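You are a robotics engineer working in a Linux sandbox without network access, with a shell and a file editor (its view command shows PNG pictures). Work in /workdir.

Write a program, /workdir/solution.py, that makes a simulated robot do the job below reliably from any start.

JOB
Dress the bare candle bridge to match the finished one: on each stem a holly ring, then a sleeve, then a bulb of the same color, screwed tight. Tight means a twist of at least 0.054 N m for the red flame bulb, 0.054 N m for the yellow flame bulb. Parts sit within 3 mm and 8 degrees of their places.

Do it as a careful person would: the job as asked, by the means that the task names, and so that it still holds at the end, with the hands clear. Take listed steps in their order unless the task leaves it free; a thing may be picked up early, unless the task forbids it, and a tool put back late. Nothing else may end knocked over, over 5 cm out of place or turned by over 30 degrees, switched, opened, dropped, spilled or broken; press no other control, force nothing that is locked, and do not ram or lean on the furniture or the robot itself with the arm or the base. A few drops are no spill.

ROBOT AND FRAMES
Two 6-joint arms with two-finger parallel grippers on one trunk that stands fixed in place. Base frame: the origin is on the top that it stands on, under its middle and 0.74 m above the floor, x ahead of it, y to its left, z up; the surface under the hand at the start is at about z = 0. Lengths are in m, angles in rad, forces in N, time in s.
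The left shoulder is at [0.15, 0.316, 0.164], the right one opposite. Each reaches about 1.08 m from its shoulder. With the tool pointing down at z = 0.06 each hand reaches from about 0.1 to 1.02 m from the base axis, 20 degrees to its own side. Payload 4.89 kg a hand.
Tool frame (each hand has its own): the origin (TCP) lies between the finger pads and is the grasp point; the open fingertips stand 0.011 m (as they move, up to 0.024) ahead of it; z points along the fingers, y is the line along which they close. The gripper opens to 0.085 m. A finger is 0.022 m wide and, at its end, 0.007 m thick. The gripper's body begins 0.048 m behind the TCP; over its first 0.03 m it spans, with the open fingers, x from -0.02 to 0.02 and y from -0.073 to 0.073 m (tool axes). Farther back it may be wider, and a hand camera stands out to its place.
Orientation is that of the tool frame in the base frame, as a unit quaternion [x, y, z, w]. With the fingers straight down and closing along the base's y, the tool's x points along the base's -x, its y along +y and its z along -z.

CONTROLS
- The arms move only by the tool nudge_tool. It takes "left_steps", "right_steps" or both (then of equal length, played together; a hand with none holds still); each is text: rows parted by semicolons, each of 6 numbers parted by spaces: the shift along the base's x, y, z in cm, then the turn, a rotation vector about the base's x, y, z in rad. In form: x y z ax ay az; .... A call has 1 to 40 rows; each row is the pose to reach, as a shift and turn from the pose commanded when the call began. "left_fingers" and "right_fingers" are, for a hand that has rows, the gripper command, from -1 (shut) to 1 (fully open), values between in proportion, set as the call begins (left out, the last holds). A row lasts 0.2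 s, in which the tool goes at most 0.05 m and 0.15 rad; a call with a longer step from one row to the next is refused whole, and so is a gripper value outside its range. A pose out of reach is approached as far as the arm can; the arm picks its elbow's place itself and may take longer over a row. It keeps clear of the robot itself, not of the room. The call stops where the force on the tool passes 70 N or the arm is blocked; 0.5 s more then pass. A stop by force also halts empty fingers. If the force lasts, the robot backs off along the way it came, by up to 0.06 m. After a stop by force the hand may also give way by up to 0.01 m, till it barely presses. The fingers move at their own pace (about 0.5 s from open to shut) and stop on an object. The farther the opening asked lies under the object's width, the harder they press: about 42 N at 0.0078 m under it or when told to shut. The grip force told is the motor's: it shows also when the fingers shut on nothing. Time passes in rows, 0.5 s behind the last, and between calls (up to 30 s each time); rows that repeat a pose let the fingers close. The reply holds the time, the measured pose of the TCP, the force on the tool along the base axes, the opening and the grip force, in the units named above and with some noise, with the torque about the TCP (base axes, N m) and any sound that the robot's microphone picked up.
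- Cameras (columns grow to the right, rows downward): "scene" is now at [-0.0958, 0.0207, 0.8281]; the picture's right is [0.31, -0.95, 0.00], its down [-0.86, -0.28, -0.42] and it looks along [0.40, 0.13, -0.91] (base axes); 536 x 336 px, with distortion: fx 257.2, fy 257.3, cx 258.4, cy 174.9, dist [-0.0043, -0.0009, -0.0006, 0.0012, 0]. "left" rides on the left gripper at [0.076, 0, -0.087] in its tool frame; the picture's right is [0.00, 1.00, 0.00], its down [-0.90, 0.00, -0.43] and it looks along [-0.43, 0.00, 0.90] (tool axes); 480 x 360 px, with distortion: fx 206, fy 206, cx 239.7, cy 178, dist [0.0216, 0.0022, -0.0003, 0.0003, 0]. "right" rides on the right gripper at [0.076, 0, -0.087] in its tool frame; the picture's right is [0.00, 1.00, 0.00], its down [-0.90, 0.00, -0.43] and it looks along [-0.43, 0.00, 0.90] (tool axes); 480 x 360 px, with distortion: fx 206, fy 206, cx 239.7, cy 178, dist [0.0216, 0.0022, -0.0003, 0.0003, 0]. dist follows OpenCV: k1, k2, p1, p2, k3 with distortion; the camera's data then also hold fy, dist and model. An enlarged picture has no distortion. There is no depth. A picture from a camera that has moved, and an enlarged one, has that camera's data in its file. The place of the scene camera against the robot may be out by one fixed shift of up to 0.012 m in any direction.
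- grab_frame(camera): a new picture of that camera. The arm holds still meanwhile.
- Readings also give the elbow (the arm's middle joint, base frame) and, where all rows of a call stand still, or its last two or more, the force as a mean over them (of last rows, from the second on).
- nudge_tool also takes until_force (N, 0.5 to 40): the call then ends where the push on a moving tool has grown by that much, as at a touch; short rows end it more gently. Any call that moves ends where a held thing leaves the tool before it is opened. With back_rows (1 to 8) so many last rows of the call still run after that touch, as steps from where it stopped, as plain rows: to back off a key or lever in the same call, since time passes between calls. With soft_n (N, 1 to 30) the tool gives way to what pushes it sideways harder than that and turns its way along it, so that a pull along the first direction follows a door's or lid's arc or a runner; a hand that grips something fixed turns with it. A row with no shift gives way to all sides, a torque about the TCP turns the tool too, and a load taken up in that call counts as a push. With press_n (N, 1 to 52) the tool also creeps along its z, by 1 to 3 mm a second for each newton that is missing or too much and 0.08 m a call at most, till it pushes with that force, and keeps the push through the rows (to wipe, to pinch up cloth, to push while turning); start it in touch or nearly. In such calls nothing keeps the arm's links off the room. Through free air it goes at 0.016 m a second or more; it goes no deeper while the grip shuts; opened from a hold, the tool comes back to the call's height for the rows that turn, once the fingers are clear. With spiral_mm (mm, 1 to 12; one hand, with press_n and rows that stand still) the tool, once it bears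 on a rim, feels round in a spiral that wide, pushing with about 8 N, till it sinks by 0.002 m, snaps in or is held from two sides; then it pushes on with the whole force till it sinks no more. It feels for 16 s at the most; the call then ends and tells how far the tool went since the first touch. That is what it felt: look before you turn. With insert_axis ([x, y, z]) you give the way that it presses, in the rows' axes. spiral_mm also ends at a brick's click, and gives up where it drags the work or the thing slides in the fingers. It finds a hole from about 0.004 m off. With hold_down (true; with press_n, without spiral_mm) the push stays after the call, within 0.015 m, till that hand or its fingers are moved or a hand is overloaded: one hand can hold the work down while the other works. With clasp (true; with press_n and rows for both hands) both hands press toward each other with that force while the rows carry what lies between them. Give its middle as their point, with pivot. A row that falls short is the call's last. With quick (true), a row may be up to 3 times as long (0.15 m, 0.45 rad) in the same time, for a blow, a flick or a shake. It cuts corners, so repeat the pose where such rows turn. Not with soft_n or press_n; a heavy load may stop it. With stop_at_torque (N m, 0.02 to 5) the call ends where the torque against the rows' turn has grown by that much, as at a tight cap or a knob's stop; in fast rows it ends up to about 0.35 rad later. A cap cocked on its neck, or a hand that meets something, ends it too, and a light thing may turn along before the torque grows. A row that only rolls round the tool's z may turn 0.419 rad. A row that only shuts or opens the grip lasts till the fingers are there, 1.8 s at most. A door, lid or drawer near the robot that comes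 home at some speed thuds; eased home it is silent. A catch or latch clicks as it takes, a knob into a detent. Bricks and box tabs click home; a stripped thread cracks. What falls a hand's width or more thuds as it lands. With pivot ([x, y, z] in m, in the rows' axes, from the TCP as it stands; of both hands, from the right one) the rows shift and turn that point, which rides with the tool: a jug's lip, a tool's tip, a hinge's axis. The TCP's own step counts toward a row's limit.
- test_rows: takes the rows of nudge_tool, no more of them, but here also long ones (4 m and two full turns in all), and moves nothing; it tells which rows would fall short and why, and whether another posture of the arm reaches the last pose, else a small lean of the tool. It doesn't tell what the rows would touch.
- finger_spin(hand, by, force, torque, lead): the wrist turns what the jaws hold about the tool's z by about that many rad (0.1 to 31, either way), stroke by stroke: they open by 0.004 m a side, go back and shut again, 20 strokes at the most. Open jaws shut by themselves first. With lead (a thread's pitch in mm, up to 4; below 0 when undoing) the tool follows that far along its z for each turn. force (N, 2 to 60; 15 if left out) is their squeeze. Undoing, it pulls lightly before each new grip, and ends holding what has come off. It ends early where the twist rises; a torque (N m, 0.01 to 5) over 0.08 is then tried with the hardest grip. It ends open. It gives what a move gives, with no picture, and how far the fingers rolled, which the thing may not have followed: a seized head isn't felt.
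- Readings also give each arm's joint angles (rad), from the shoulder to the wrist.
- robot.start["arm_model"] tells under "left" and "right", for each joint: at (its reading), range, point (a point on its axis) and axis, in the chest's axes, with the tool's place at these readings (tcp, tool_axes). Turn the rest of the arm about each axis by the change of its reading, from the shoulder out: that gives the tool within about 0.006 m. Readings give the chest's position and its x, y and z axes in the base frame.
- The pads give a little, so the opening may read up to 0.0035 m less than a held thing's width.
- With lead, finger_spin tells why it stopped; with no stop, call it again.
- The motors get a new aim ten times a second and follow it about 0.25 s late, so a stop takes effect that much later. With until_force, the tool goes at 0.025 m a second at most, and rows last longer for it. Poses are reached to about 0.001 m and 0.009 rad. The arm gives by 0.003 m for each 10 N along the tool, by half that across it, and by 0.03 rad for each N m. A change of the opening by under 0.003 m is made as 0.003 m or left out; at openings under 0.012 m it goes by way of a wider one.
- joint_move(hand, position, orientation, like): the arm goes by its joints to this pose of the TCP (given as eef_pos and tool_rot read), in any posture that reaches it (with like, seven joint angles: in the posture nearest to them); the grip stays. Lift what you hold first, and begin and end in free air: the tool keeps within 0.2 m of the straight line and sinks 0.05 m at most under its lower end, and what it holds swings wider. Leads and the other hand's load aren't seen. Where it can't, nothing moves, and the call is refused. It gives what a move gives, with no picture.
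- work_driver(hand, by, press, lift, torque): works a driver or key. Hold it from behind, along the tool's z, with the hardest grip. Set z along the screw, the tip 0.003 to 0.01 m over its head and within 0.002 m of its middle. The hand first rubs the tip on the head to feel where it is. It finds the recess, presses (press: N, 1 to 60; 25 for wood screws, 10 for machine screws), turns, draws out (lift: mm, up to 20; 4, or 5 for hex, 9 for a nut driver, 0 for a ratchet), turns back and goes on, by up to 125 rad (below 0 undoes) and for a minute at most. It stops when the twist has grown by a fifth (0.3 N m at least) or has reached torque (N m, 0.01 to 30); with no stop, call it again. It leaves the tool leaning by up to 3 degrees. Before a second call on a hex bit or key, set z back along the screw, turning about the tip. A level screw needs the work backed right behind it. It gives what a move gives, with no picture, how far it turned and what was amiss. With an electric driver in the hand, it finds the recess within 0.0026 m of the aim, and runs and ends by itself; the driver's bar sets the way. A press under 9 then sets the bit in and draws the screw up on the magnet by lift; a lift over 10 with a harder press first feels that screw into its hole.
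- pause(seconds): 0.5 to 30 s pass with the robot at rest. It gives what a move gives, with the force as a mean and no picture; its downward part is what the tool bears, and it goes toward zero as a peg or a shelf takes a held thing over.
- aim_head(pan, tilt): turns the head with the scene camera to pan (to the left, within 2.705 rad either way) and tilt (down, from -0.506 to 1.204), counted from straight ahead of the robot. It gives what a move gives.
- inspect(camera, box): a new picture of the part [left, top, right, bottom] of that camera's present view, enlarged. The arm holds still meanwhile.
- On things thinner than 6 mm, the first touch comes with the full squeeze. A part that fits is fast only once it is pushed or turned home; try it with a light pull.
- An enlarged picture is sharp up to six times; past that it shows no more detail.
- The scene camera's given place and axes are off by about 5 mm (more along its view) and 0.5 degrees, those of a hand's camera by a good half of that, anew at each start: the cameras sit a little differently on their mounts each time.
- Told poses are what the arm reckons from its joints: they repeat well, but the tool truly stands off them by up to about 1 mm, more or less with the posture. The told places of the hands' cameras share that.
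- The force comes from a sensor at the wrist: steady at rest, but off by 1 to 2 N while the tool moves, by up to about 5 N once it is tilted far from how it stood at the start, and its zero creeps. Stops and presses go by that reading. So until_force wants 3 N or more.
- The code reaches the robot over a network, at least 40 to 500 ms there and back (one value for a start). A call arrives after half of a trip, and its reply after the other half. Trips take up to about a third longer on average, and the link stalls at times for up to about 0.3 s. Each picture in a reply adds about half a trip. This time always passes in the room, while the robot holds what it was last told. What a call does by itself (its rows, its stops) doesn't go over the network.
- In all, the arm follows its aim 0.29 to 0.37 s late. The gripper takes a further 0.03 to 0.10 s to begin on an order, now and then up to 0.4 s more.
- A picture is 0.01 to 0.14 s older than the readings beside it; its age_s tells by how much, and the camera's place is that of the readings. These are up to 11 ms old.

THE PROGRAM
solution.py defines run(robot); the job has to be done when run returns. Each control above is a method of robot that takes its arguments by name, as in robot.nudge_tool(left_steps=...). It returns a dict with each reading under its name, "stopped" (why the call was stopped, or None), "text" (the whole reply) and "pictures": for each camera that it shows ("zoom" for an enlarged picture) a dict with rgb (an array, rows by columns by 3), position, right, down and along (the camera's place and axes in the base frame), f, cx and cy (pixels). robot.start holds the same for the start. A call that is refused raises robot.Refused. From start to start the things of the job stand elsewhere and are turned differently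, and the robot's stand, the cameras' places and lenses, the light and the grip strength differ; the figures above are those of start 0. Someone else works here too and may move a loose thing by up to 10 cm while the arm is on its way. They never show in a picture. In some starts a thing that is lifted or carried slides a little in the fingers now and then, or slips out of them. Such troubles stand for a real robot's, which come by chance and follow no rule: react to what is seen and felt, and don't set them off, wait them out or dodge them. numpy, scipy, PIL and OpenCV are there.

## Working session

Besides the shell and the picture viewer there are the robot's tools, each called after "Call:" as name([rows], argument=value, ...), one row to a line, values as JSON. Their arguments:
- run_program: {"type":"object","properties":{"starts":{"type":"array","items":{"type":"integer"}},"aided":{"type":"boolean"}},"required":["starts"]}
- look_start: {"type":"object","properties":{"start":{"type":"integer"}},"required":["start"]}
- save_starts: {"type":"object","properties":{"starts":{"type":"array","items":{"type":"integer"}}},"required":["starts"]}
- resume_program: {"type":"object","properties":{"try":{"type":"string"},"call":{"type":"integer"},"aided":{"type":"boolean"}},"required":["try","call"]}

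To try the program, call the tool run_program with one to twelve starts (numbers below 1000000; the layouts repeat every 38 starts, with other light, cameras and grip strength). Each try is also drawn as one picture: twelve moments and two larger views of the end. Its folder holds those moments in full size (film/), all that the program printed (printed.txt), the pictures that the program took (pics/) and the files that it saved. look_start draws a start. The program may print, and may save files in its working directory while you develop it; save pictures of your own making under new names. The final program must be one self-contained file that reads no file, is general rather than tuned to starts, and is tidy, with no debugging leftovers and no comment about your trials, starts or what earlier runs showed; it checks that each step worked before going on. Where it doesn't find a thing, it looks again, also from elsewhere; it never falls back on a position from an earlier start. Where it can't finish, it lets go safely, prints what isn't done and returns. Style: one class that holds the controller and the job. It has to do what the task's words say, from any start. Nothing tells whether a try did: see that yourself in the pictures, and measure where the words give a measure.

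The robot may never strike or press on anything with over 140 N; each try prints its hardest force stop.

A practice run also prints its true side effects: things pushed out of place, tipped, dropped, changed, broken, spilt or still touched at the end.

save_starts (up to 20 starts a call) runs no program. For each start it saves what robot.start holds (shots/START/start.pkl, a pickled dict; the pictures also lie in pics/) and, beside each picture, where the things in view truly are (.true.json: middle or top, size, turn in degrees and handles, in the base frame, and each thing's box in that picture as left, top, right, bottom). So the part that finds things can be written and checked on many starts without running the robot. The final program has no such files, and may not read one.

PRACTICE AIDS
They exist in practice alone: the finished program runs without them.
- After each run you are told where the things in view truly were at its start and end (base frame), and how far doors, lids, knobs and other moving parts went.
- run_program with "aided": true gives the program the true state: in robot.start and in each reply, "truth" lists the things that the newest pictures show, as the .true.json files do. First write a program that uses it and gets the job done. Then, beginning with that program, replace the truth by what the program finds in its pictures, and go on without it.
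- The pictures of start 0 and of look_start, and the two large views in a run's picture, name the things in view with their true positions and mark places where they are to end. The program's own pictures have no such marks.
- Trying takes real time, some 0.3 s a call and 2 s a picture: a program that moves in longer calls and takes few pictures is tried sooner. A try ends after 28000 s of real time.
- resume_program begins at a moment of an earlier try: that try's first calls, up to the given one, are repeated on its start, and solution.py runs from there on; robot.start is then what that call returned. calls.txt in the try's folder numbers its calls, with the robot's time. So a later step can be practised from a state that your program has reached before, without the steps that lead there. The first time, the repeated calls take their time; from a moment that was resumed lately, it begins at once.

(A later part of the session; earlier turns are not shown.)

```bash
cd /workdir && cat src/p4_find.py src/p4b_measure.py
```

```text
# ---------------------------------------------------------------- finding things in wide pictures

TABLE_LOW, TABLE_HIGH = np.array([-0.12, -0.6]), np.array([0.72, 0.6])


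def circle(radius, height, count=12):
    return radius * level(np.arange(count) * 2 * np.pi / count) + height * UP


def rectangle(half_length, half_width, height):
    along = np.linspace(-1, 1, max(4, int(half_length / 0.012))) * (half_length - 0.003)
    points = [(x, s * half_width) for s in (1, -1) for x in along]
    points += [(s * half_length, y * half_width) for s in (1, -1) for y in (-0.5, 0, 0.5)]
    return np.column_stack([points, np.full(len(points), height)])


def placed(points, poses):
    """Points of a model at each of the poses (x, y, yaw)."""
    along, across = (level(poses[:, 2:3] + angle) for angle in (0, np.pi / 2))
    feet = (poses * [1, 1, 0])[:, None]
    return feet + points[:, :1] * along + points[:, 1:2] * across + points[:, 2:] * UP


def evidence(views, layer, points, enough=0.75):
    """The mean of a layer over each row of points; it fades where few of them are in sight."""
    total = 0
    for view in views:
        image = np.dstack([view.layers[layer] * view.shown, view.shown]).astype(np.float32)
        total = total + sample(image, project(view, points), cv2.BORDER_CONSTANT)
    value, seen = np.moveaxis(total / np.maximum(total[..., 1:], 1), -1, 0).mean(-1)
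    return value / np.maximum(seen, enough)


def contrast(views, layer, inside, outside):
    """A score for poses: the layer fills the inside, and the table lies round it."""
    def score(poses):
        near, far = placed(inside, poses), placed(outside, poses)
        ground = np.minimum(1, evidence(views, "ground", far) / 0.35)
        return (evidence(views, layer, near) - evidence(views, layer, far)) * ground
    return score


def seeds(views, layer, points, spacing, yaws=(0.0,)):
    """Poses on a grid over the table at which these points show much of the layer."""
    x, y = np.mgrid[TABLE_LOW[0]:TABLE_HIGH[0]:spacing, TABLE_LOW[1]:TABLE_HIGH[1]:spacing]
    grid = np.column_stack([x.ravel(), y.ravel(), np.zeros(x.size)])
    grid = grid[evidence(views, layer, placed(points, grid)) > 0.45]
    return (grid[:, None] + np.outer(yaws, UP)).reshape(-1, 3)


def best_poses(score, poses, steps, least, apart):
    """The local bests of a score, refined from these poses, as (score, pose)."""
    found = []
    values = score(poses) if len(poses) else np.zeros(0)
    neighbours = np.array(np.meshgrid(*[[0, -1, 1]] * 3)).reshape(3, -1).T * steps
    while values.max(initial=0) > 0.7 * least:
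        pose = poses[values.argmax()]
        values[np.linalg.norm((poses - pose)[:, :2], axis=1) < apart] = 0
        for scale in (1, 0.5, 0.5, 0.25, 0.25):
            trials = score(pose + scale * neighbours)
            pose = pose + scale * neighbours[trials.argmax()]
        if trials.max() > least:
            found.append((float(trials.max()), pose))
    return found


def distinct(things):
    """Of things that would overlap, only the one with the best score."""

    def are_apart(a, b):
        columns = all(t.kind == "sleeve" and not is_lying(t) for t in (a, b))
        return distance_between(thing_balls(a), thing_balls(b)) > (0.008 if columns else -0.007)

    kept = []
    for thing in sorted(things, key=lambda t: -t.score):
        if all(are_apart(thing, other) for other in kept):
            kept.append(thing)
    return kept


def is_gone(view, thing):
    """Whether bare table shows where the thing should be."""
    share = 0.5 if thing.kind in KINDS else 0.25
    return evidence([view], "table", thing_balls(thing)[None, :, :3], 0.4)[0] > share


def find_fixtures(views, kind):
    """The two things that look most like a bridge, or like a board."""
    layer, size, height = ("bridge", BRIDGE_SIZE, 0.014) if kind == "bridge" else ("wood", BOARD_SIZE, 0.008)
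    inside, outside = (
        np.vstack([rectangle(size[0] / 2 + d, size[1] / 2 + d, height) for d in offsets])
        for offsets in ((-0.002, -0.007), (0.005, 0.012)))
    poses = seeds(views, layer, circle(0.44 * size[1], height, 8), 0.012, YAWS[:12])
    found = best_poses(contrast(views, layer, inside, outside), poses, [0.006, 0.006, 0.1], 0.4, 0.05)
    return distinct([fixture(kind, pose, score=value) for value, pose in found])[:2]


def holly_on(views, bridge):
    rings = [hoop(seated(bridge, index, "ring"), 0.01, 0.02, 12) for index in range(3)]
    return evidence(views, "holly", np.vstack(rings)[None])[0]


def bulb_colour(views, points):
    """The colour of the glass at these points, or None where there is none."""
    red, yellow = (evidence(views, layer, points[None])[0] for layer in ("lacquer", "gold"))
    return None if red + yellow < 0.4 else "red" if red > yellow else "yellow"


def find_rings(view):
    inside = np.vstack([circle(radius, 0.01) for radius in (0.012, 0.021)])
    outside = np.vstack([circle(0.031, 0.006, 16), circle(0.002, 0.008, 4)])
    score = contrast([view], "holly", inside, outside)
    poses = seeds([view], "holly", inside[::3], 0.007)
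    return [part("ring", [*pose[:2], 0], score=value)
            for value, pose in best_poses(score, poses, [0.004, 0.004, 0], 0.45, 0.03)]


def find_rings_on_edge(view):
    disc = np.vstack([circle(radius, 0.0) for radius in (0.013, 0.02)])
    inside = disc[:, ::-1] + RING_RADIUS * UP
    beside = [(0.016, -0.01), (0.016, 0), (0.016, 0.01), (0, 0.031)]
    outside = np.array([(s * x, s * y, RING_RADIUS) for s in (1, -1) for x, y in beside])
    poses = seeds([view], "holly", inside[::3] * UP, 0.005, YAWS[:12])
    found = best_poses(contrast([view], "holly", inside, outside), poses, [0.003, 0.003, 0.13], 0.9, 0.03)
    return [part("ring", [*pose[:2], RING_RADIUS] - RING_HEIGHT / 2 * level(pose[2]), level(pose[2]), score=value)
            for value, pose in found]


def find_bulbs(view):
    along = np.linspace(0.003, 0.051, 9)
    radius = np.interp(along, *np.transpose(THREAD[:2] + GLASS))
    inside, outside = (
        np.array([(x - BULB_LENGTH / 2, s * r, BULB_RADIUS) for s in (1, -1) for x, r in zip(along, radii)])
        for radii in (radius - 0.0025, radius + 0.004))
    outside = np.vstack([outside, [(s * 0.034, y, BULB_RADIUS) for s in (1, -1) for y in (-0.003, 0, 0.003)]])
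    poses = seeds([view], "glass", circle(0.004, BULB_RADIUS, 4), 0.005, YAWS)
    found = []
    for value, pose in best_poses(contrast([view], "glass", inside, outside), poses, [0.003, 0.003, 0.13], 0.6, 0.02):
        colour = bulb_colour([view], placed(inside[np.abs(inside[:, 0]) < 0.012], pose[None])[0])
        foot = [*pose[:2], BULB_RADIUS] - BULB_LENGTH / 2 * level(pose[2])
        found.append(part("bulb", foot, level(pose[2]), colour=colour, score=value))
    return found


def find_standing_sleeves(view):
    """Cream columns with a dark hole on top."""
    found = []
    for length in (SHORT, TALL):
        heights = np.linspace(0.006, length - 0.004, 6)
        rim, hole = circle(0.0102, length), circle(0.0045, length, 6)
        inside = np.vstack([[(0, y, z) for y in (-0.007, 0.007) for z in heights], rim])
        outside = np.array([(0, y, z) for y in (-0.018, 0.018) for z in heights] + [
            (s * 0.018, y, z) for s, z in ((1, length), (-1, 0)) for y in (-0.005, 0, 0.005)])
        column = contrast([view], "cream", inside, outside)

        def score(poses):
            away = poses[:, :2] - view.place[:2]
            poses = np.column_stack([poses[:, :2], np.arctan2(away[:, 1], away[:, 0])])
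            depth = evidence([view], "light", placed(rim, poses)) - evidence([view], "light", placed(hole, poses))
            return np.minimum(column(poses), 0.4 + depth) * np.clip(depth / 0.2, 0, 1) + 0.1 * np.tanh(depth)

        poses = seeds([view], "cream", inside[::3], 0.004)
        found += [part("sleeve", [*pose[:2], 0], length=length, score=value)
                  for value, pose in best_poses(score, poses, [0.002, 0.002, 0], 0.6, 0.02)]
    return distinct(found)


def find_lying_sleeves(view):
    found = []
    poses = seeds([view], "cream", circle(0.008, SLEEVE_RADIUS, 6), 0.006, YAWS[:12])
    for length in (SHORT, TALL):
        inside, outside = (rectangle(length / 2 + d, SLEEVE_RADIUS + d, SLEEVE_RADIUS) for d in (-0.004, 0.006))
        score = contrast([view], "cream", inside, outside)
        for value, pose in best_poses(score, poses, [0.003, 0.003, 0.13], 0.65, 0.025):
            foot = [*pose[:2], SLEEVE_RADIUS] - length / 2 * level(pose[2])
            found.append(part("sleeve", foot, level(pose[2]), length=length, score=value))
    return distinct(found)


def is_in_sight(view, thing):
    """Whether the whole of a part is seen, and steeply from above."""
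    centres = thing_balls(thing)[:, :3]
    shown = sample(view.shown, project(view, centres), cv2.BORDER_CONSTANT)
    return shown.mean() > 0.85 and unit(view.place - middle(thing))[2] > 0.8


# ---------------------------------------------------------------- measuring things in close pictures

# How the logarithms of red, green and blue change outward across a clear edge of each sort.
ANY_CHANGE = np.zeros(3)
LIGHTER = np.array([2.0, 2.0, 0.5])
LESS_WARM = np.array([-2.5, 1.0, 1.5])
LESS_GOLD = np.array([0.0, -2.0, 2.0])
LESS_RED = np.array([-1.5, 1.5, 0.0])
LESS_CREAM = np.array([-15.0, 13.5, 0.0])
# A held bulb's foot is this much farther out and higher up than its glossy outline suggests.
BULB_BIAS = np.array([0.0018, -0.0009])


def convex_edge(view, corners, change):
    """Points along the outline of these corners, with its outward normals in the picture."""
    pixels = project(view, corners)
    order = cv2.convexHull(pixels.astype(np.float32), returnPoints=False)[:, 0]
    order = np.append(order, order[0])
    sides = np.diff(pixels[order], axis=0)
    marks = np.concatenate([[0], np.cumsum(np.linalg.norm(sides, axis=1))])
    along = np.arange(0, marks[-1], 4.0)
    points = np.column_stack([np.interp(along, marks, c) for c in corners[order].T])
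    normals = unit(sides[np.searchsorted(marks, along, "right") - 1] @ [[0, -1], [1, 0]])
    return Rec(points=points, pixels=project(view, points), normals=normals, change=change)


def outside_by(edge, pixels):
    return dot(pixels[:, None] - edge.pixels, edge.normals).max(1)


def edges_of(view, thing):
    """The edges that a part shows in a view, as rows of points, normals and colour changes."""

    def round_edge(profile, change):
        return convex_edge(view, np.vstack([hoop(thing, *row) for row in profile]), change)

    if thing.kind == "bulb":
        edges = [round_edge(THREAD, LESS_GOLD), round_edge(NECK, LESS_WARM), round_edge(GLASS, LESS_WARM)]
        for edge in edges:
            edge.shown = np.all([outside_by(other, edge.pixels) > -0.5 for other in edges], axis=0)
        if thing.gripped:
            # The lower glass mirrors the fingers, so the thread counts twice in its place.
            edges[2].shown &= (edges[2].points - thing.foot) @ thing.axis > BULB_WAIST + 0.004
            edges[1] = edges[0]
        elif not is_lying(thing):
            # The thread is hidden in its socket, and the red bridge may lie behind the glass.
            edges[0] = changed(edges[2], change=ANY_CHANGE)
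    elif thing.kind == "ring":
        berries = hoop(thing, BERRY_HEIGHT, BERRY_CIRCLE, 6)
        facing = BERRY_RADIUS * level(YAWS) @ view.axes
        edges = [convex_edge(view, berry + facing, LESS_RED) for berry in berries]
        if thing.gripped:
            rims = [round_edge([(height, RING_BORE)], ANY_CHANGE) for height in (0, RING_HEIGHT)]
            for rim, other in (rims, rims[::-1]):
                rim.shown = outside_by(other, rim.pixels) < 0
            edges += rims
    elif thing.kind == "socket":
        edges = [round_edge([(0, SOCKET_BORE)], LIGHTER), round_edge([(0, SOCKET_RIM)], ANY_CHANGE)]
    elif unit(view.place - middle(thing)) @ thing.axis > (0.97 if thing.gripped else 0.8):
        edges = [round_edge([(thing.length, SLEEVE_BORE)], LIGHTER),
                 round_edge([(thing.length, SLEEVE_RADIUS)], ANY_CHANGE),
                 round_edge([(0, SLEEVE_BORE)], ANY_CHANGE)]
        edges[2].shown = outside_by(edges[0], edges[2].pixels) < -3
    else:
        change = ANY_CHANGE if is_propped(thing) and not thing.gripped else LESS_CREAM
        edges = [round_edge([(0, SLEEVE_RADIUS), (thing.length, SLEEVE_RADIUS)], change)]
        if thing.gripped:
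            edges.append(round_edge([(thing.length, SLEEVE_BORE)], LIGHTER))
    rows = [np.hstack([e.points, e.normals, np.tile(e.change, (len(e.points), 1))])[getattr(e, "shown", ...)]
            for e in edges]
    return np.split(np.vstack(rows), [3, 5], axis=1)


def edge_strength(logs, pixels, normals, changes, width):
    """How clearly (up to 1) the expected edges lie at these pixels."""
    step = sample(logs, pixels + width * normals) - sample(logs, pixels - width * normals)
    return np.tanh(np.where(changes.any(-1), dot(step, changes), 2 * np.linalg.norm(step, axis=-1)))


def shifts(*vectors):
    return [np.concatenate([v, np.zeros(3)]) for v in vectors]


def turns(*vectors):
    return [np.concatenate([np.zeros(3), v]) for v in vectors]


def swings(thing, *vectors):
    """Turns about a part's top end."""
    return [np.concatenate([np.cross(thing.length / 2 * thing.axis, v), v]) for v in vectors]


def displaced(points, centre, twists):
    """The points after each of the twists (a shift, and a turn about the centre)."""
    return (points - centre) @ turn(twists[:, 3:]).transpose(0, 2, 1) + centre + twists[:, None, :3]


def fit_edges(view, thing, wide, fine=()):
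    """Moves a part till its edges match the picture; its score is the share that then does.

    wide and fine are the ways in which it may be off, each as large as is likely; along the wide
    ones it is searched for.
    """
    moves, centre = np.array([*wide, *fine]), middle(thing)
    colours = view.rgb.astype(np.float32)
    logs = np.log(colours + 15)
    millimetre = 0.001 * view.f / ((thing.foot - view.place) @ view.axes[2])

    def posed(amounts):
        twist = amounts @ moves
        return moved(turned(thing, turn(twist[3:])), twist[:3])

    count = round(5000 ** (1 / len(wide))) // 2 * 2 + 1
    grid = np.array(np.meshgrid(*[np.linspace(-2.5, 2.5, count)] * len(wide))).reshape(len(wide), -1).T
    grid = np.pad(grid, ((0, 0), (0, len(fine))))
    points, normals, changes = (rows[::len(rows) // 90 + 1] for rows in edges_of(view, thing))
    blur = max(1.0, 2000 * millimetre * np.linalg.norm(moves[:len(wide), :3], axis=1).min(
        where=moves[:len(wide), :3].any(1), initial=1) / count)
    pixels = project(view, displaced(points, centre, grid @ moves))
    scores = edge_strength(cv2.GaussianBlur(logs, (0, 0), blur), pixels, normals, changes, blur).mean(-1)
    amounts = grid[np.argmax(scores - 0.002 * dot(grid, grid))]

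    colours, logs = (cv2.GaussianBlur(image, (0, 0), 0.8) for image in (colours, logs))
    tolerance = max(0.6, 0.12 * millimetre)
    for reach in np.maximum(3 * tolerance, np.array([2.5, 1.5, 0.8, 0.5]) * blur):
        now = posed(amounts)
        points, normals, changes = edges_of(view, now)
        pixels, across = project(view, points), np.linspace(-reach, reach, 25)[:, None]
        line = pixels + across[..., None] * normals
        rise = np.linalg.norm(sample(colours, line + normals) - sample(colours, line - normals), axis=-1)
        strength = edge_strength(logs, line, normals, changes, 2.0)
        rise *= np.clip(strength / 0.2, 0, 1)
        peak = np.maximum(rise - 0.7 * rise.max(0), 0) * (np.abs(across - across[rise.argmax(0), 0]) < 2.1)
        offsets = (peak * across).sum(0) / (peak.sum(0) + 1e-9)
        found = (rise.max(0) > 4) & (np.abs(offsets) < 0.9 * reach)
        slopes = 100 * dot(project(view, displaced(points, middle(now), moves / 100)) - pixels, normals)
        step = np.zeros(len(moves))
        for spread in np.geomspace(reach, tolerance, 6):
            weights = found / (spread**2 + (step @ slopes - offsets) ** 2) * 40 / len(found)
            step = np.linalg.solve((slopes * weights) @ slopes.T + np.eye(len(moves)),
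                                   slopes @ (weights * offsets) - amounts)
        amounts = amounts + step
    return changed(posed(amounts), score=np.mean(found & (np.abs(step @ slopes - offsets) < 1.5 * tolerance)))


def at_height(view, thing, point, height):
    """The part, slid along the line of sight till this point of it has the given height."""
    return moved(thing, on_plane(view, project(view, point), height) - point)


def grounded(view, thing):
    """The part set on the table, if it was measured to be nearly there."""
    point = middle(thing) + (0 if is_lying(thing) else thing.length / 2 * UP)
    height = girth_radius(thing) if is_lying(thing) else thing.length
    return at_height(view, thing, point, height) if point[2] < height + 0.005 else thing


def measure_socket(view, top, doubt=0.003):
    depth = shifts(1.5 * doubt * unit(top - view.place))
    rough = fit_edges(view, part("socket", top), shifts(*doubt * np.eye(3)[:2]), depth)
    socket = fit_edges(view, part("socket", at_height(view, rough, rough.foot, top[2]).foot),
                       shifts(*0.0006 * np.eye(3)[:2]) + depth)
    return at_height(view, socket, socket.foot, top[2])


def drips(view, sleeve):
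    """How strongly a lying sleeve is streaked along its length near its foot."""
    across = unit(np.cross(sleeve.axis, view.place - sleeve.foot))
    angles = np.linspace(-0.95, 0.95, 48)[:, None, None]
    surface = SLEEVE_RADIUS * (np.sin(angles) * across + np.cos(angles) * np.cross(across, sleeve.axis))
    points = sleeve.foot + surface + np.linspace(0.002, 0.01, 12)[:, None] * sleeve.axis
    shades = sample(log_colours(view)[..., 2], project(view, points)).mean(1)
    return np.std(shades[4:] + shades[:-4] - 2 * shades[2:-2])


def measure_ring(view, ring, sideways):
    """A ring is measured by its berries; one that shows none lies upside down."""

    def by_outline(finder):
        near = [found for found in finder(add_layers(changed(view)))
                if found.score > 0.8 and np.linalg.norm(middle(found) - middle(ring)) < 0.015]
        return near[0] if near else changed(ring, score=0.0)

    if is_lying(ring):
        return by_outline(find_rings_on_edge)
    fine = shifts(0.003 * unit(middle(ring) - view.place)) + turns(*0.02 * np.eye(3)[:2])
    best = fit_edges(view, flipped(ring) if is_upturned(ring) else ring, sideways + turns(0.21 * UP), fine)
    return best if best.score > 0.4 else flipped(by_outline(find_rings))


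def measure_lying(view, thing, sideways, sure):
    """A lying bulb or sleeve; unless sure, also which way round it is, how long, and whether propped up."""

    def best_of(guesses, pitch=0.02):
        wide = sideways + turns(30 * np.linalg.norm(sideways[0]) * UP)
        fine = shifts(0.003 * unit(middle(thing) - view.place)) + turns(pitch * unit(np.cross(UP, thing.axis)))
        # A stretch of a tall sleeve matches a short one too, so the longer fit is favoured.
        return max((fit_edges(view, guess, wide, fine) for guess in guesses), key=lambda t: t.score + 5 * t.length)

    def sleeves(*slopes):
        return [part("sleeve", [*end.foot[:2], SLEEVE_RADIUS], unit(level(heading(end.axis)) + slope * UP), length=length)
                for end in (thing, flipped(thing)) for slope in slopes for length in (SHORT, TALL)]

    if sure or thing.kind == "bulb":
        return best_of([thing] if sure else [thing, flipped(thing)])
    best = best_of(sleeves(0.0))
    if best.score < 0.75 and (propped := best_of(sleeves(0.25, 0.5), 0.1)).score > 0.75:
        best = propped
    at_foot, at_top = drips(view, best), drips(view, flipped(best))
    return changed(best if at_top > at_foot else flipped(best),
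                   ends_known=max(at_foot, at_top) > 3.5 * min(at_foot, at_top))


def measure_standing(view, sleeve, sideways, sure):
    """A sleeve that stands on the table or on a peg; unless sure, also how long it is."""
    top = sleeve.foot + sleeve.length * sleeve.axis
    ray, tilts = unit(top - view.place), turns(*0.004 * np.eye(3)[:2])
    if sure:
        return fit_edges(view, sleeve, sideways, shifts(0.001 * ray) + tilts)
    guesses = [at_height(view, sleeve, top, length + 0.006) for length in (SHORT, TALL)]
    best = max((fit_edges(view, guess, sideways + shifts(0.005 * ray), tilts) for guess in guesses),
               key=lambda t: t.score)
    top = best.foot + best.length * best.axis
    length = SHORT if top[2] < (SHORT + TALL) / 2 + 0.005 else TALL
    return changed(best, length=length, foot=top - length * best.axis)


def measure_loose(view, thing, doubt=0.004, sure=False):
    """The pose of a part on the table."""
    sideways = shifts(*doubt * np.eye(3)[:2])
    if thing.kind == "ring":
        return measure_ring(view, thing, sideways)
    return (measure_lying if is_lying(thing) else measure_standing)(view, thing, sideways, sure)


def measure_held(view, thing):
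    """The pose of a part that may have slid between the fingers."""
    x, y, z = view.tool_axes.T
    ray = unit(middle(thing) - view.place)
    if thing.kind == "ring":
        wide = shifts(0.003 * np.cross(ray, y), 0.001 * y) + turns(0.21 * thing.axis)
        fine = shifts(0.003 * ray) + turns(0.08 * y, 0.04 * np.cross(y, thing.axis))
    else:
        wide = shifts(0.003 * x, 0.003 * z) + turns(0.06 * y)
        fine = shifts(0.001 * y) + turns(0.02 * x, 0.02 * z)
    seen = fit_edges(view, changed(thing, gripped=True), wide, fine)
    if thing.kind == "sleeve" and -ray @ seen.axis > 0.97:
        wide = swings(seen, 0.04 * y, 0.008 * np.cross(y, seen.axis))
        seen = max(seen, fit_edges(view, seen, wide, shifts(*0.001 * np.eye(3))), key=lambda t: t.score)
    if thing.kind == "bulb":
        seen = moved(seen, BULB_BIAS @ [unit(z - (z @ seen.axis) * seen.axis), seen.axis])
    return changed(seen, gripped=False)


def measure_fitted(view, thing):
    """The pose of a part on a stem."""
    sideways = shifts(*0.002 * np.eye(3)[:2])
    third = turns(0.21 * UP) if thing.kind == "ring" else shifts(0.004 * UP)
    return fit_edges(view, thing, sideways + third, shifts(0.003 * UP) + turns(*0.03 * np.eye(3)[:2]))


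def find_parts(view):
    """The loose parts in a view; their scores favour a view from straight above."""
    finders = (find_rings, find_rings_on_edge, find_bulbs, find_standing_sleeves, find_lying_sleeves)
    guesses = [guess for finder in finders for guess in finder(view)]
    found = []
    for guess in filter(lambda thing: is_in_sight(view, thing), guesses):
        thing = grounded(view, measure_loose(view, guess))
        if thing.score > 0.4:
            steepness = unit(view.place - middle(thing))[2]
            found.append(changed(thing, score=(guess.score + thing.score) / 2 * steepness))
    return distinct(found)
```

```bash
cd /workdir && cat src/p4c_grasp.py src/p5_motion.py src/p6_look.py
```

```text
# ---------------------------------------------------------------- ways to hold the parts

WIDTH = {"ring": 0.049, "sleeve": 0.023, "bulb": 0.0215}
PLAY, SQUEEZE = 0.01, 0.005
PAD_HALF_WIDTH, PAD_CLEARANCE = 0.011, 0.0012
TOPPLING_LEAN = 0.9
# What a grasp allows: to put the part on a stem, to stand it up, or only to put it elsewhere.
TO_STEM, TO_STAND, TO_MOVE = 2, 1, 0


def grasp_lying(thing, skew, lean):
    """A lying part is raised with the camera at its top end and the fingers leaning to its foot."""
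    endwise, askew = abs(np.sin(skew)) > 0.9, 0.1 < abs(np.sin(skew)) < 0.9
    raising = thing.ends_known and skew == 0 and 0 < lean < 0.6
    width = thing.length if endwise else WIDTH[thing.kind]
    axes = tool_down(heading(-thing.axis) + skew, lean)
    if raising and thing.kind == "sleeve":
        toward_top = thing.length / 2 - 0.02
    else:
        toward_top = (0.015 - thing.length / 2) * np.sign(thing.axis[2]) * (is_propped(thing) and not endwise)
    point = middle(thing) + toward_top * thing.axis
    across = 0.005 * np.sign(lean) * endwise
    depth = (BULB_RADIUS - PAD_CLEARANCE - (PAD_HALF_WIDTH - abs(across)) * abs(np.sin(lean))) / np.cos(lean)
    return Rec(place=point + axes @ [-across, 0, depth - fingertip(width)], axes=axes, width=width,
               opening=width + PLAY * (1 + askew), penalty=2 * abs(lean - 0.35) + 2 * endwise + 3 * askew,
               use=TO_MOVE if not raising else TO_STEM if thing.kind == "bulb" else TO_STAND)


def grasp_standing(thing, yaw, lean):
    """A ring or a standing sleeve goes to its stem with the camera over its bore."""
    width, axes = WIDTH[thing.kind], tool_down(yaw, lean)
    if thing.kind == "ring":
        corner = axes @ [-PAD_HALF_WIDTH, 0, fingertip(width)]
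        offset = PAD_CLEARANCE * UP - corner + 0.004 * level(yaw)
    else:
        offset = (thing.length - 0.006) * UP - (axes @ CAMERA_PLACE) * [1, 1, 0] * (lean < -0.5)
    tilt = turn_between(UP, thing.axis)
    return Rec(place=thing.foot + tilt @ offset, axes=tilt @ axes, width=width, opening=width + PLAY,
               penalty=3 * abs(lean + 0.6), use=TO_STEM if lean < -0.4 else TO_MOVE)


def grasp_upturned(thing, yaw, lean):
    """A ring that lies on its berries is taken with a lean, to be put down with the opposite one."""
    width, axes = WIDTH["ring"], tool_down(yaw, lean)
    corner = axes @ [-PAD_HALF_WIDTH, 0, fingertip(width)]
    offset = (PAD_CLEARANCE - RING_HEIGHT / 2) * UP - corner + (0.009 + 0.01 * lean) * level(yaw)
    return Rec(place=middle(thing) + offset, axes=axes, width=width, opening=width + PLAY,
               penalty=0.0, use=TO_STAND if lean < -1 else TO_MOVE)


def grasps_of(thing):
    """Tool poses that hold a part, each with a way to it from straight above and one from behind."""
    if is_lying(thing):
        skews = np.add.outer([0, np.pi], [0, -0.35, 0.35, np.pi / 2]).ravel()
        leans = (0.4, 0.55, 0.25, 0.1, 0.75, -0.15, -0.45, -0.75)
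        grasps = [grasp_lying(thing, skew, lean) for skew in skews for lean in leans]
    elif is_upturned(thing):
        grasps = [grasp_upturned(thing, yaw, lean) for lean in (-1.05, -0.55, -0.1) for yaw in YAWS]
    else:
        leans = {"ring": (-0.55, -0.7, -0.1), "sleeve": (-0.7, -0.1)}[thing.kind]
        grasps = [grasp_standing(thing, yaw, lean) for lean in leans for yaw in YAWS]
    return [changed(grasp, above=grasp.place + 0.012 * UP + 0.038 * way, penalty=grasp.penalty + extra)
            for grasp in grasps if grasp.opening < FULL_GAP for way, extra in ((UP, 0), (-grasp.axes[:, 2], 1.5))]


def stacked(records, field):
    return np.array([getattr(record, field) for record in records])


def as_held(thing, place, axes):
    """A part in the frame of a tool at this pose."""
    return moved(thing, -axes.T @ place, axes.T)


def poses_for(held, point, up=None):
    """Tool poses, turned about the vertical, that bring the middle of a held part to a point.

    up is the direction in the tool's frame that is to point up: the part's axis if left out.
    """
    axes = turn(YAWS[:, None] * UP) @ turn_between(held.axis if up is None else up, UP)
    return point - axes @ middle(held), axes


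def resting(held):
    """How a held part is put down: the way in the tool's frame that points up, and its middle's height."""
    along = held.up @ held.axis
    if held.use == TO_STAND and held.kind == "ring":
        up = tool_down(0.0, TOPPLING_LEAN)[2]
        return up, RING_RADIUS * np.linalg.norm(np.cross(up, held.axis)) + RING_HEIGHT / 2 * up @ held.axis
    if held.use == TO_STAND or abs(along) > 0.7:
        return held.axis * (-1 if along < -0.7 else 1), held.length / 2
    return unit(held.up - along * held.axis), BULB_RADIUS


def settled(thing):
    """A part after it was let go: a ring that stood on its rim has toppled."""
    if thing.kind == "ring" and is_lying(thing):
        return part("ring", (middle(thing) - 0.015 * thing.axis) * [1, 1, 0], score=0.5)
    return changed(thing, score=0.5, ends_known=True)


def looking_past(held, places, axes):
    """Tool places, drawn back from a stem's mouth, from which it is seen past the held part."""
    over, back = {"ring": (0.025, 0.045), "sleeve": (0.02, 0.04), "bulb": (0.04, 0.0)}[held.kind]
    return places + over * UP - back * unit(axes[..., 2] * [1, 1, 0])


# ---------------------------------------------------------------- the controller and the job

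WIDE_BOX = (75, 0, 405, 248)
SURVEY_SPOTS = ((0.1, 0.16), (0.3, 0.13), (0.52, 0.13), (0.52, 0.38), (0.3, 0.38))
SURVEY_YAWS = (-0.2, 0, 0.2, np.pi - 0.2, np.pi, np.pi + 0.2)
MOUNT_DOUBT = np.array([0.003, 0.003, 0.006, 0.005, 0.005, 0.005])
TWIST_NEEDED, TWIST_WANTED = 0.054, 0.115
# So many steps in a row may pass with no part fitted or tightened.
PATIENCE = 24


class Failed(Exception):
    """A step did not work out."""


class BridgeDresser:
    """Finds the things, and fits rings, sleeves and bulbs to the bare bridge."""

    def __init__(self, robot):
        self.robot = robot
        self.reading = dict(robot.start)
        self.hand = "left"
        self.held = None
        self.mount = {hand: np.zeros(6) for hand in HANDS}
        self.offset = {hand: np.zeros(3) for hand in HANDS}
        self.dead_ends = {hand: [] for hand in HANDS}
        self.bare = self.finished = None
        self.boards, self.parts, self.colours, self.views, self.used_spots = [], [], [], [], []
        self.tight, self.screwed = [False] * 3, [0.0] * 3
        self.wall = max(0.6, *(self.pose(hand)[0][0] + 0.03 for hand in HANDS))
        self.surveys = 0
        self.outdated = True

    # ------------------------------------------------------------ moving

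    def call(self, control, **arguments):
        try:
            reply = getattr(self.robot, control)(**arguments)
        except self.robot.Refused as reason:
            raise Failed(f"{control} was refused: {reason}") from reason
        self.reading.update(reply)
        return reply

    def pose(self, hand=None):
        """The tool's place and axes, in agreement with its camera's last picture."""
        hand = hand or self.hand
        axes = Rotation.from_quat(self.reading[f"{hand}_tool_rot"]).as_matrix()
        return self.reading[f"{hand}_eef_pos"] + self.offset[hand], axes

    def joints(self, hand=None):
        return np.delete(self.reading[f"{hand or self.hand}_joint angles"], 2)

    def gap(self):
        return self.reading[f"{self.hand}_finger_gap"]

    def fixtures(self):
        return [thing for thing in (self.bare, self.finished, *self.boards) if thing]

    def scene(self, hand, without=None, other_joints=PARKED):
        things = [thing for thing in self.fixtures() + self.parts if thing is not without]
        cloud = np.vstack([thing_balls(thing) for thing in things] + [balls([0, 0, 0.0], 0.01)])
        return Rec(things=cloud, other_arm=arm_balls(OTHER[hand], other_joints), wall=self.wall,
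                   dead_ends=self.dead_ends[hand])

    def play(self, places, axes, **options):
        place, now = self.pose()
        rows = np.hstack([100 * (places - place), Rotation.from_matrix(axes @ now.T).as_rotvec()])
        text = "; ".join(" ".join(f"{value:.4f}" for value in row) for row in rows)
        return self.call("nudge_tool", **{f"{self.hand}_steps": text}, **options)

    def follow(self, places, axes, opening=None, **options):
        """Takes the tool through these poses; returns why it was stopped, if it was."""
        if opening is not None:
            options[f"{self.hand}_fingers"] = float(np.clip(2 * opening / FULL_GAP - 1, -1, 1))
        for rows in np.array_split(np.arange(len(places)), (len(places) + 39) // 40):
            reply = self.play(places[rows], axes[rows], **options)
            if self.held and opening is None and (
                    self.gap() < self.held.width - SQUEEZE + 0.0012 or "left the tool" in reply["text"]):
                kind, self.held, self.outdated = self.held.kind, None, True
                raise Failed(f"the {kind} has slipped out of the fingers")
            if reply["stopped"]:
                return reply["stopped"]
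            if short := re.search(r"out of reach.*?row (\d+)", reply["text"]):
                self.dead_ends[self.hand].append(self.joints())
                back = np.arange(rows[int(short.group(1)) - 1])[::-1][:4]
                if len(back):
                    self.play(places[back], axes[back])
                raise Failed("a pose was out of reach")
        return None

    def feel(self, place, axes=None, shift=ROW_SHIFT, **options):
        """Moves the tool along a straight line; returns why it was stopped, if it was."""
        start = self.pose()
        places, frames = straight_path(start, (place, start[1] if axes is None else axes), shift)
        index = np.append(np.arange(len(places)), -1)
        return self.follow(places[index], frames[index], **options)

    def slide(self, place, axes=None, **options):
        stopped = self.feel(place, axes, **options)
        if stopped:
            raise Failed(f"the {self.hand} hand was stopped: {stopped}")

    def rise(self, height, **options):
        self.slide(self.pose()[0] + height * UP, **options)

    def set_fingers(self, opening):
        place, axes = self.pose()
        self.follow(np.array([place] * 4), np.array([axes] * 4), opening)

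    def travel(self, goal, opening=None):
        """Takes the arm straight up, over and round all known things, and down to these joint angles."""
        hand, start = self.hand, np.clip(self.joints(), JOINT_LOW, JOINT_HIGH)
        scene = self.scene(hand, other_joints=self.joints(OTHER[hand]))
        load, gap = self.held and thing_balls(self.held), max(self.gap(), opening or 0)

        def room(q):
            return clearance(hand, q, gap, scene, load)

        up, down = way_up(hand, start, room), way_up(hand, goal, room)[::-1]
        ends = room(np.array([up[-1], down[0]])).min(0)
        wanted = np.minimum([0, 0.02, TRAVEL_HEIGHT], ends - [0.002, 0.002, 0.015])
        route = ends[1] > 0 and room(np.array(down)).min() > -0.005 and find_route(
            hand, up[-1], down[0], lambda q: (room(q) - wanted).min(-1))
        if not route:
            raise Failed(f"no free way was found for the {hand} arm")
        path = np.vstack([joint_path(hand, way) for way in (up, route, down) if len(way) > 1] + [goal])
        arm = forward_kinematics(hand, path)
        stopped = self.follow(arm.place, arm.axes, opening)
        if stopped:
            self.outdated = True
            raise Failed(f"the {hand} arm was stopped on its way: {stopped}")

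    def park(self):
        if np.abs(self.joints() - PARKED).max() > 0.1:
            self.travel(PARKED)

    def use(self, hand):
        """Parks the other arm and goes on with this one."""
        self.hand = OTHER[hand]
        self.park()
        self.hand = hand

    def ranked(self, hand, stages, axes, gap, penalty=0.0, without=None, load=None):
        """Indices of the tool's axes that have room at their places in all stages, the best first."""
        scene = self.scene(hand, without)
        q = inverse_kinematics(hand, stages[0], axes)
        cost = 0.1 * np.nan_to_num(np.abs(q - self.joints(hand)) @ JOINT_WEIGHTS) + penalty
        room = np.full(len(axes), 0.012)
        for places in stages:
            left = np.nonzero(room > 0.0005)[0]
            q = inverse_kinematics(hand, places[left], axes[left])
            robot, things, table = clearance(hand, q, gap, scene, load).T
            room[left] = np.min([room[left], robot + 0.002, things, np.sign(table + 0.002)], axis=0)
        return [i for i in np.argsort(cost - 150 * room) if room[i] > 0.0005]

    def go_to_any(self, places, axes, order, opening=None):
        """Travels to the first of these poses to which there is a way; returns its index."""
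        for i in order[:5]:
            before = self.reading["time_s"]
            try:
                self.travel(inverse_kinematics(self.hand, places[i], axes[i]), opening)
                return i
            except Failed:
                if self.reading["time_s"] > before:
                    raise
        raise Failed(f"the {self.hand} arm does not get there")

    # ------------------------------------------------------------ looking

    def picture(self, box):
        reply = self.call("inspect", camera=self.hand, box=[int(round(edge)) for edge in box])
        view = make_view(reply["pictures"]["zoom"], self.mount[self.hand])
        self.offset[self.hand] = view.tool_place - self.reading[f"{self.hand}_eef_pos"]
        return view

    def close_up(self, thing, margin=0.012):
        """An enlarged picture of a part and this much round it."""
        place, axes = self.pose()
        wide = self.robot.start["pictures"][self.hand]
        camera = Rec(place=place + axes @ CAMERA_PLACE, axes=CAMERA_AXES @ axes.T,
                     f=wide["f"], centre=np.array([wide["cx"], wide["cy"]]))
        cloud, size = thing_balls(thing), np.array(wide["rgb"].shape[1::-1])
        pixels = project(camera, cloud[:, :3])
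        reach = camera.f * (cloud[:, 3:] + margin) / ((cloud[:, :3] - camera.place) @ camera.axes[2:].T)
        low, high = (pixels - reach).min(0), (pixels + reach).max(0)
        half = np.clip(((high - low) / size).max(), 1 / 6, 1) * size / 2
        centre = np.clip((low + high) / 2, half, size - half)
        return self.picture([*(centre - half), *(centre + half)])

    def wide_view(self):
        """A picture of the table under the hand, with the robot and its load blanked."""
        view = self.picture(WIDE_BOX)
        clouds = [TRUNK] + [arm_balls(hand, self.joints(hand))[4 * (hand == self.hand):] for hand in HANDS]
        if self.held:
            clouds.append(thing_balls(moved(self.held, *self.pose())))
        return add_layers(view, covered(view, np.vstack(clouds), 0.004) | covered_by_fingers(view, self.gap()))

    def look_from_above(self, point, distance, yaws=YAWS, leans=(0, -0.25, 0.25, -0.5, 0.5)):
        """Brings the camera over a point, which then lies in the picture's free part."""
        options = np.array([(yaw, lean, extra) for extra in (0, 0.06) for lean in leans for yaw in yaws])
        axes = np.array([tool_down(yaw, lean - 0.14) for yaw, lean, _ in options])
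        sight = (distance + options[:, 2:]) * [-np.sin(0.14), 0, np.cos(0.14)]
        places = point - dot(axes, (CAMERA_PLACE + sight)[:, None])
        order = self.ranked(self.hand, [places], axes, self.gap(), penalty=np.abs(options) @ [0, 4, 12],
                            load=self.held and thing_balls(self.held))
        self.go_to_any(places, axes, order)

    def survey(self):
        """Looks over the whole table, each time from other places, and notes all things anew."""
        shift = np.random.default_rng(self.surveys).uniform(-0.04, 0.04, 2) * (self.surveys > 0)
        self.surveys += 1
        views = []
        for hand in (self.hand, OTHER[self.hand]):
            if not self.held:
                self.use(hand)
            for x, y in SURVEY_SPOTS + shift:
                try:
                    self.look_from_above(np.array([x, SIDE[hand] * y, 0]), 0.38, SURVEY_YAWS)
                    views.append(self.wide_view())
                except Failed as failure:
                    print(f"One view is left out: {failure}")
        if not views:
            raise Failed("the table could not be looked at")
        self.note_fixtures(views)
        self.parts, self.views = [], views
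        for view in views:
            self.note_parts(view)
        self.outdated = False
        if self.mount[self.hand].any() and not self.held:
            self.check_stems()

    def note_fixtures(self, views):
        self.boards = find_fixtures(views, "board")
        bridges = find_fixtures(views, "bridge")
        if len(bridges) < 2:
            raise Failed("the two bridges were not both seen")
        if self.bare:
            finished, bare = sorted(bridges, key=lambda b: np.linalg.norm(b.foot - self.finished.foot))
        else:
            bare, finished = sorted(bridges, key=lambda b: holly_on(views, b))
            waists = [hoop(seated(finished, i, "bulb"), BULB_WAIST, 0.005, 8) for i in range(3)]
            self.colours = [bulb_colour(views, points) for points in waists]
            if None in self.colours:
                raise Failed("the bulbs of the finished bridge were not seen")
        before = self.bare or changed(bare, yaw=finished.yaw)
        bare.yaw += np.pi * round((before.yaw - bare.yaw) / np.pi)
        unmoved = max(np.linalg.norm(stem_top(bare, i) - stem_top(before, i)) for i in (0, 2)) < 0.006
        self.bare = before if unmoved and self.bare else changed(bare, fitted=before.fitted)
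        self.finished = changed(finished, fitted=[KINDS] * 3)
        self.wall = self.finished.foot[0] + 0.13

    def note_parts(self, view):
        """Adds the loose parts in a view, and forgets those that it shows to be gone."""
        bridges = np.vstack([outline_balls(self.bare), outline_balls(self.finished)])
        view.shown = view.shown * ~covered(view, bridges, 0.003)
        solid = np.vstack([thing_balls(thing) for thing in self.fixtures()])
        found = [thing for thing in find_parts(view) if middle(thing)[0] < self.wall - 0.03
                 and not (abs(thing.axis[2]) < 0.1 and distance_between(thing_balls(thing), solid) < -0.009)]
        self.parts = distinct(found + [thing for thing in self.parts if not is_gone(view, thing)])

    def look_round(self, point):
        """Looks at the table round a point and brings the things there up to date."""
        self.look_from_above(point * [1, 1, 0], 0.28)
        view = self.wide_view()
        if any(is_gone(view, thing) for thing in self.fixtures()):
            self.outdated = True
            raise Failed("a bridge or a board is no longer where it was")
        for thing in self.parts:
            thing.score *= 0.7
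        self.note_parts(view)
        return view

    def check_stems(self):
        """Notes the parts that have come to sit on their stems unseen."""
        across = self.bare.yaw + np.add.outer([-np.pi / 2, np.pi / 2], [0, -0.4, 0.4]).ravel()
        self.look_from_above(stem_top(self.bare, 1), 0.22, across, (0.5, -0.5))
        for index, kinds in enumerate(self.bare.fitted):
            for kind in KINDS[len(kinds):][:1]:
                seat = seated(self.bare, index, kind)
                if measure_fitted(self.close_up(seat), seat).score > 0.5:
                    kinds.append(kind)

    def calibrate(self):
        """Finds how the hand's camera really sits, and the bridge's place, from views of its stems."""
        sightings = []
        for quarter, distance in enumerate((0.2, 0.15, 0.23, 0.16)):
            yaws = self.bare.yaw + np.pi / 2 * (quarter + 0.5) + np.linspace(-0.5, 0.5, 5)
            try:
                self.look_from_above(stem_top(self.bare, 1), distance, yaws)
            except Failed as failure:
                print(f"One view is left out: {failure}")
                continue
            for index in range(3):
                view = self.close_up(part("socket", stem_top(self.bare, index)), 0.015)
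                socket = measure_socket(view, stem_top(self.bare, index), 0.005)
                if socket.score > 0.35:
                    sightings.append((view.picture, index, project(view, socket.foot)))

        def misfits(values):
            bridge, errors = fixture("bridge", values[6:]), [values[:6] / MOUNT_DOUBT]
            for picture, index, pixel in sightings:
                seen = on_plane(make_view(picture, values[:6]), pixel, STEM_TOPS[index])
                errors.append((seen - stem_top(bridge, index))[:2] / 0.0003)
            return np.concatenate(errors)

        start = [*self.mount[self.hand], *self.bare.foot[:2], self.bare.yaw]
        fit = least_squares(misfits, least_squares(misfits, start, loss="soft_l1").x, loss="cauchy")
        if np.sum(np.linalg.norm(fit.fun[6:].reshape(-1, 2), axis=1) < 3) < max(6, 0.7 * len(sightings)):
            self.outdated = True
            raise Failed("the views of the bare bridge's stems do not agree")
        self.mount[self.hand] = fit.x[:6]
        self.bare = fixture("bridge", fit.x[6:], fitted=self.bare.fitted)
```

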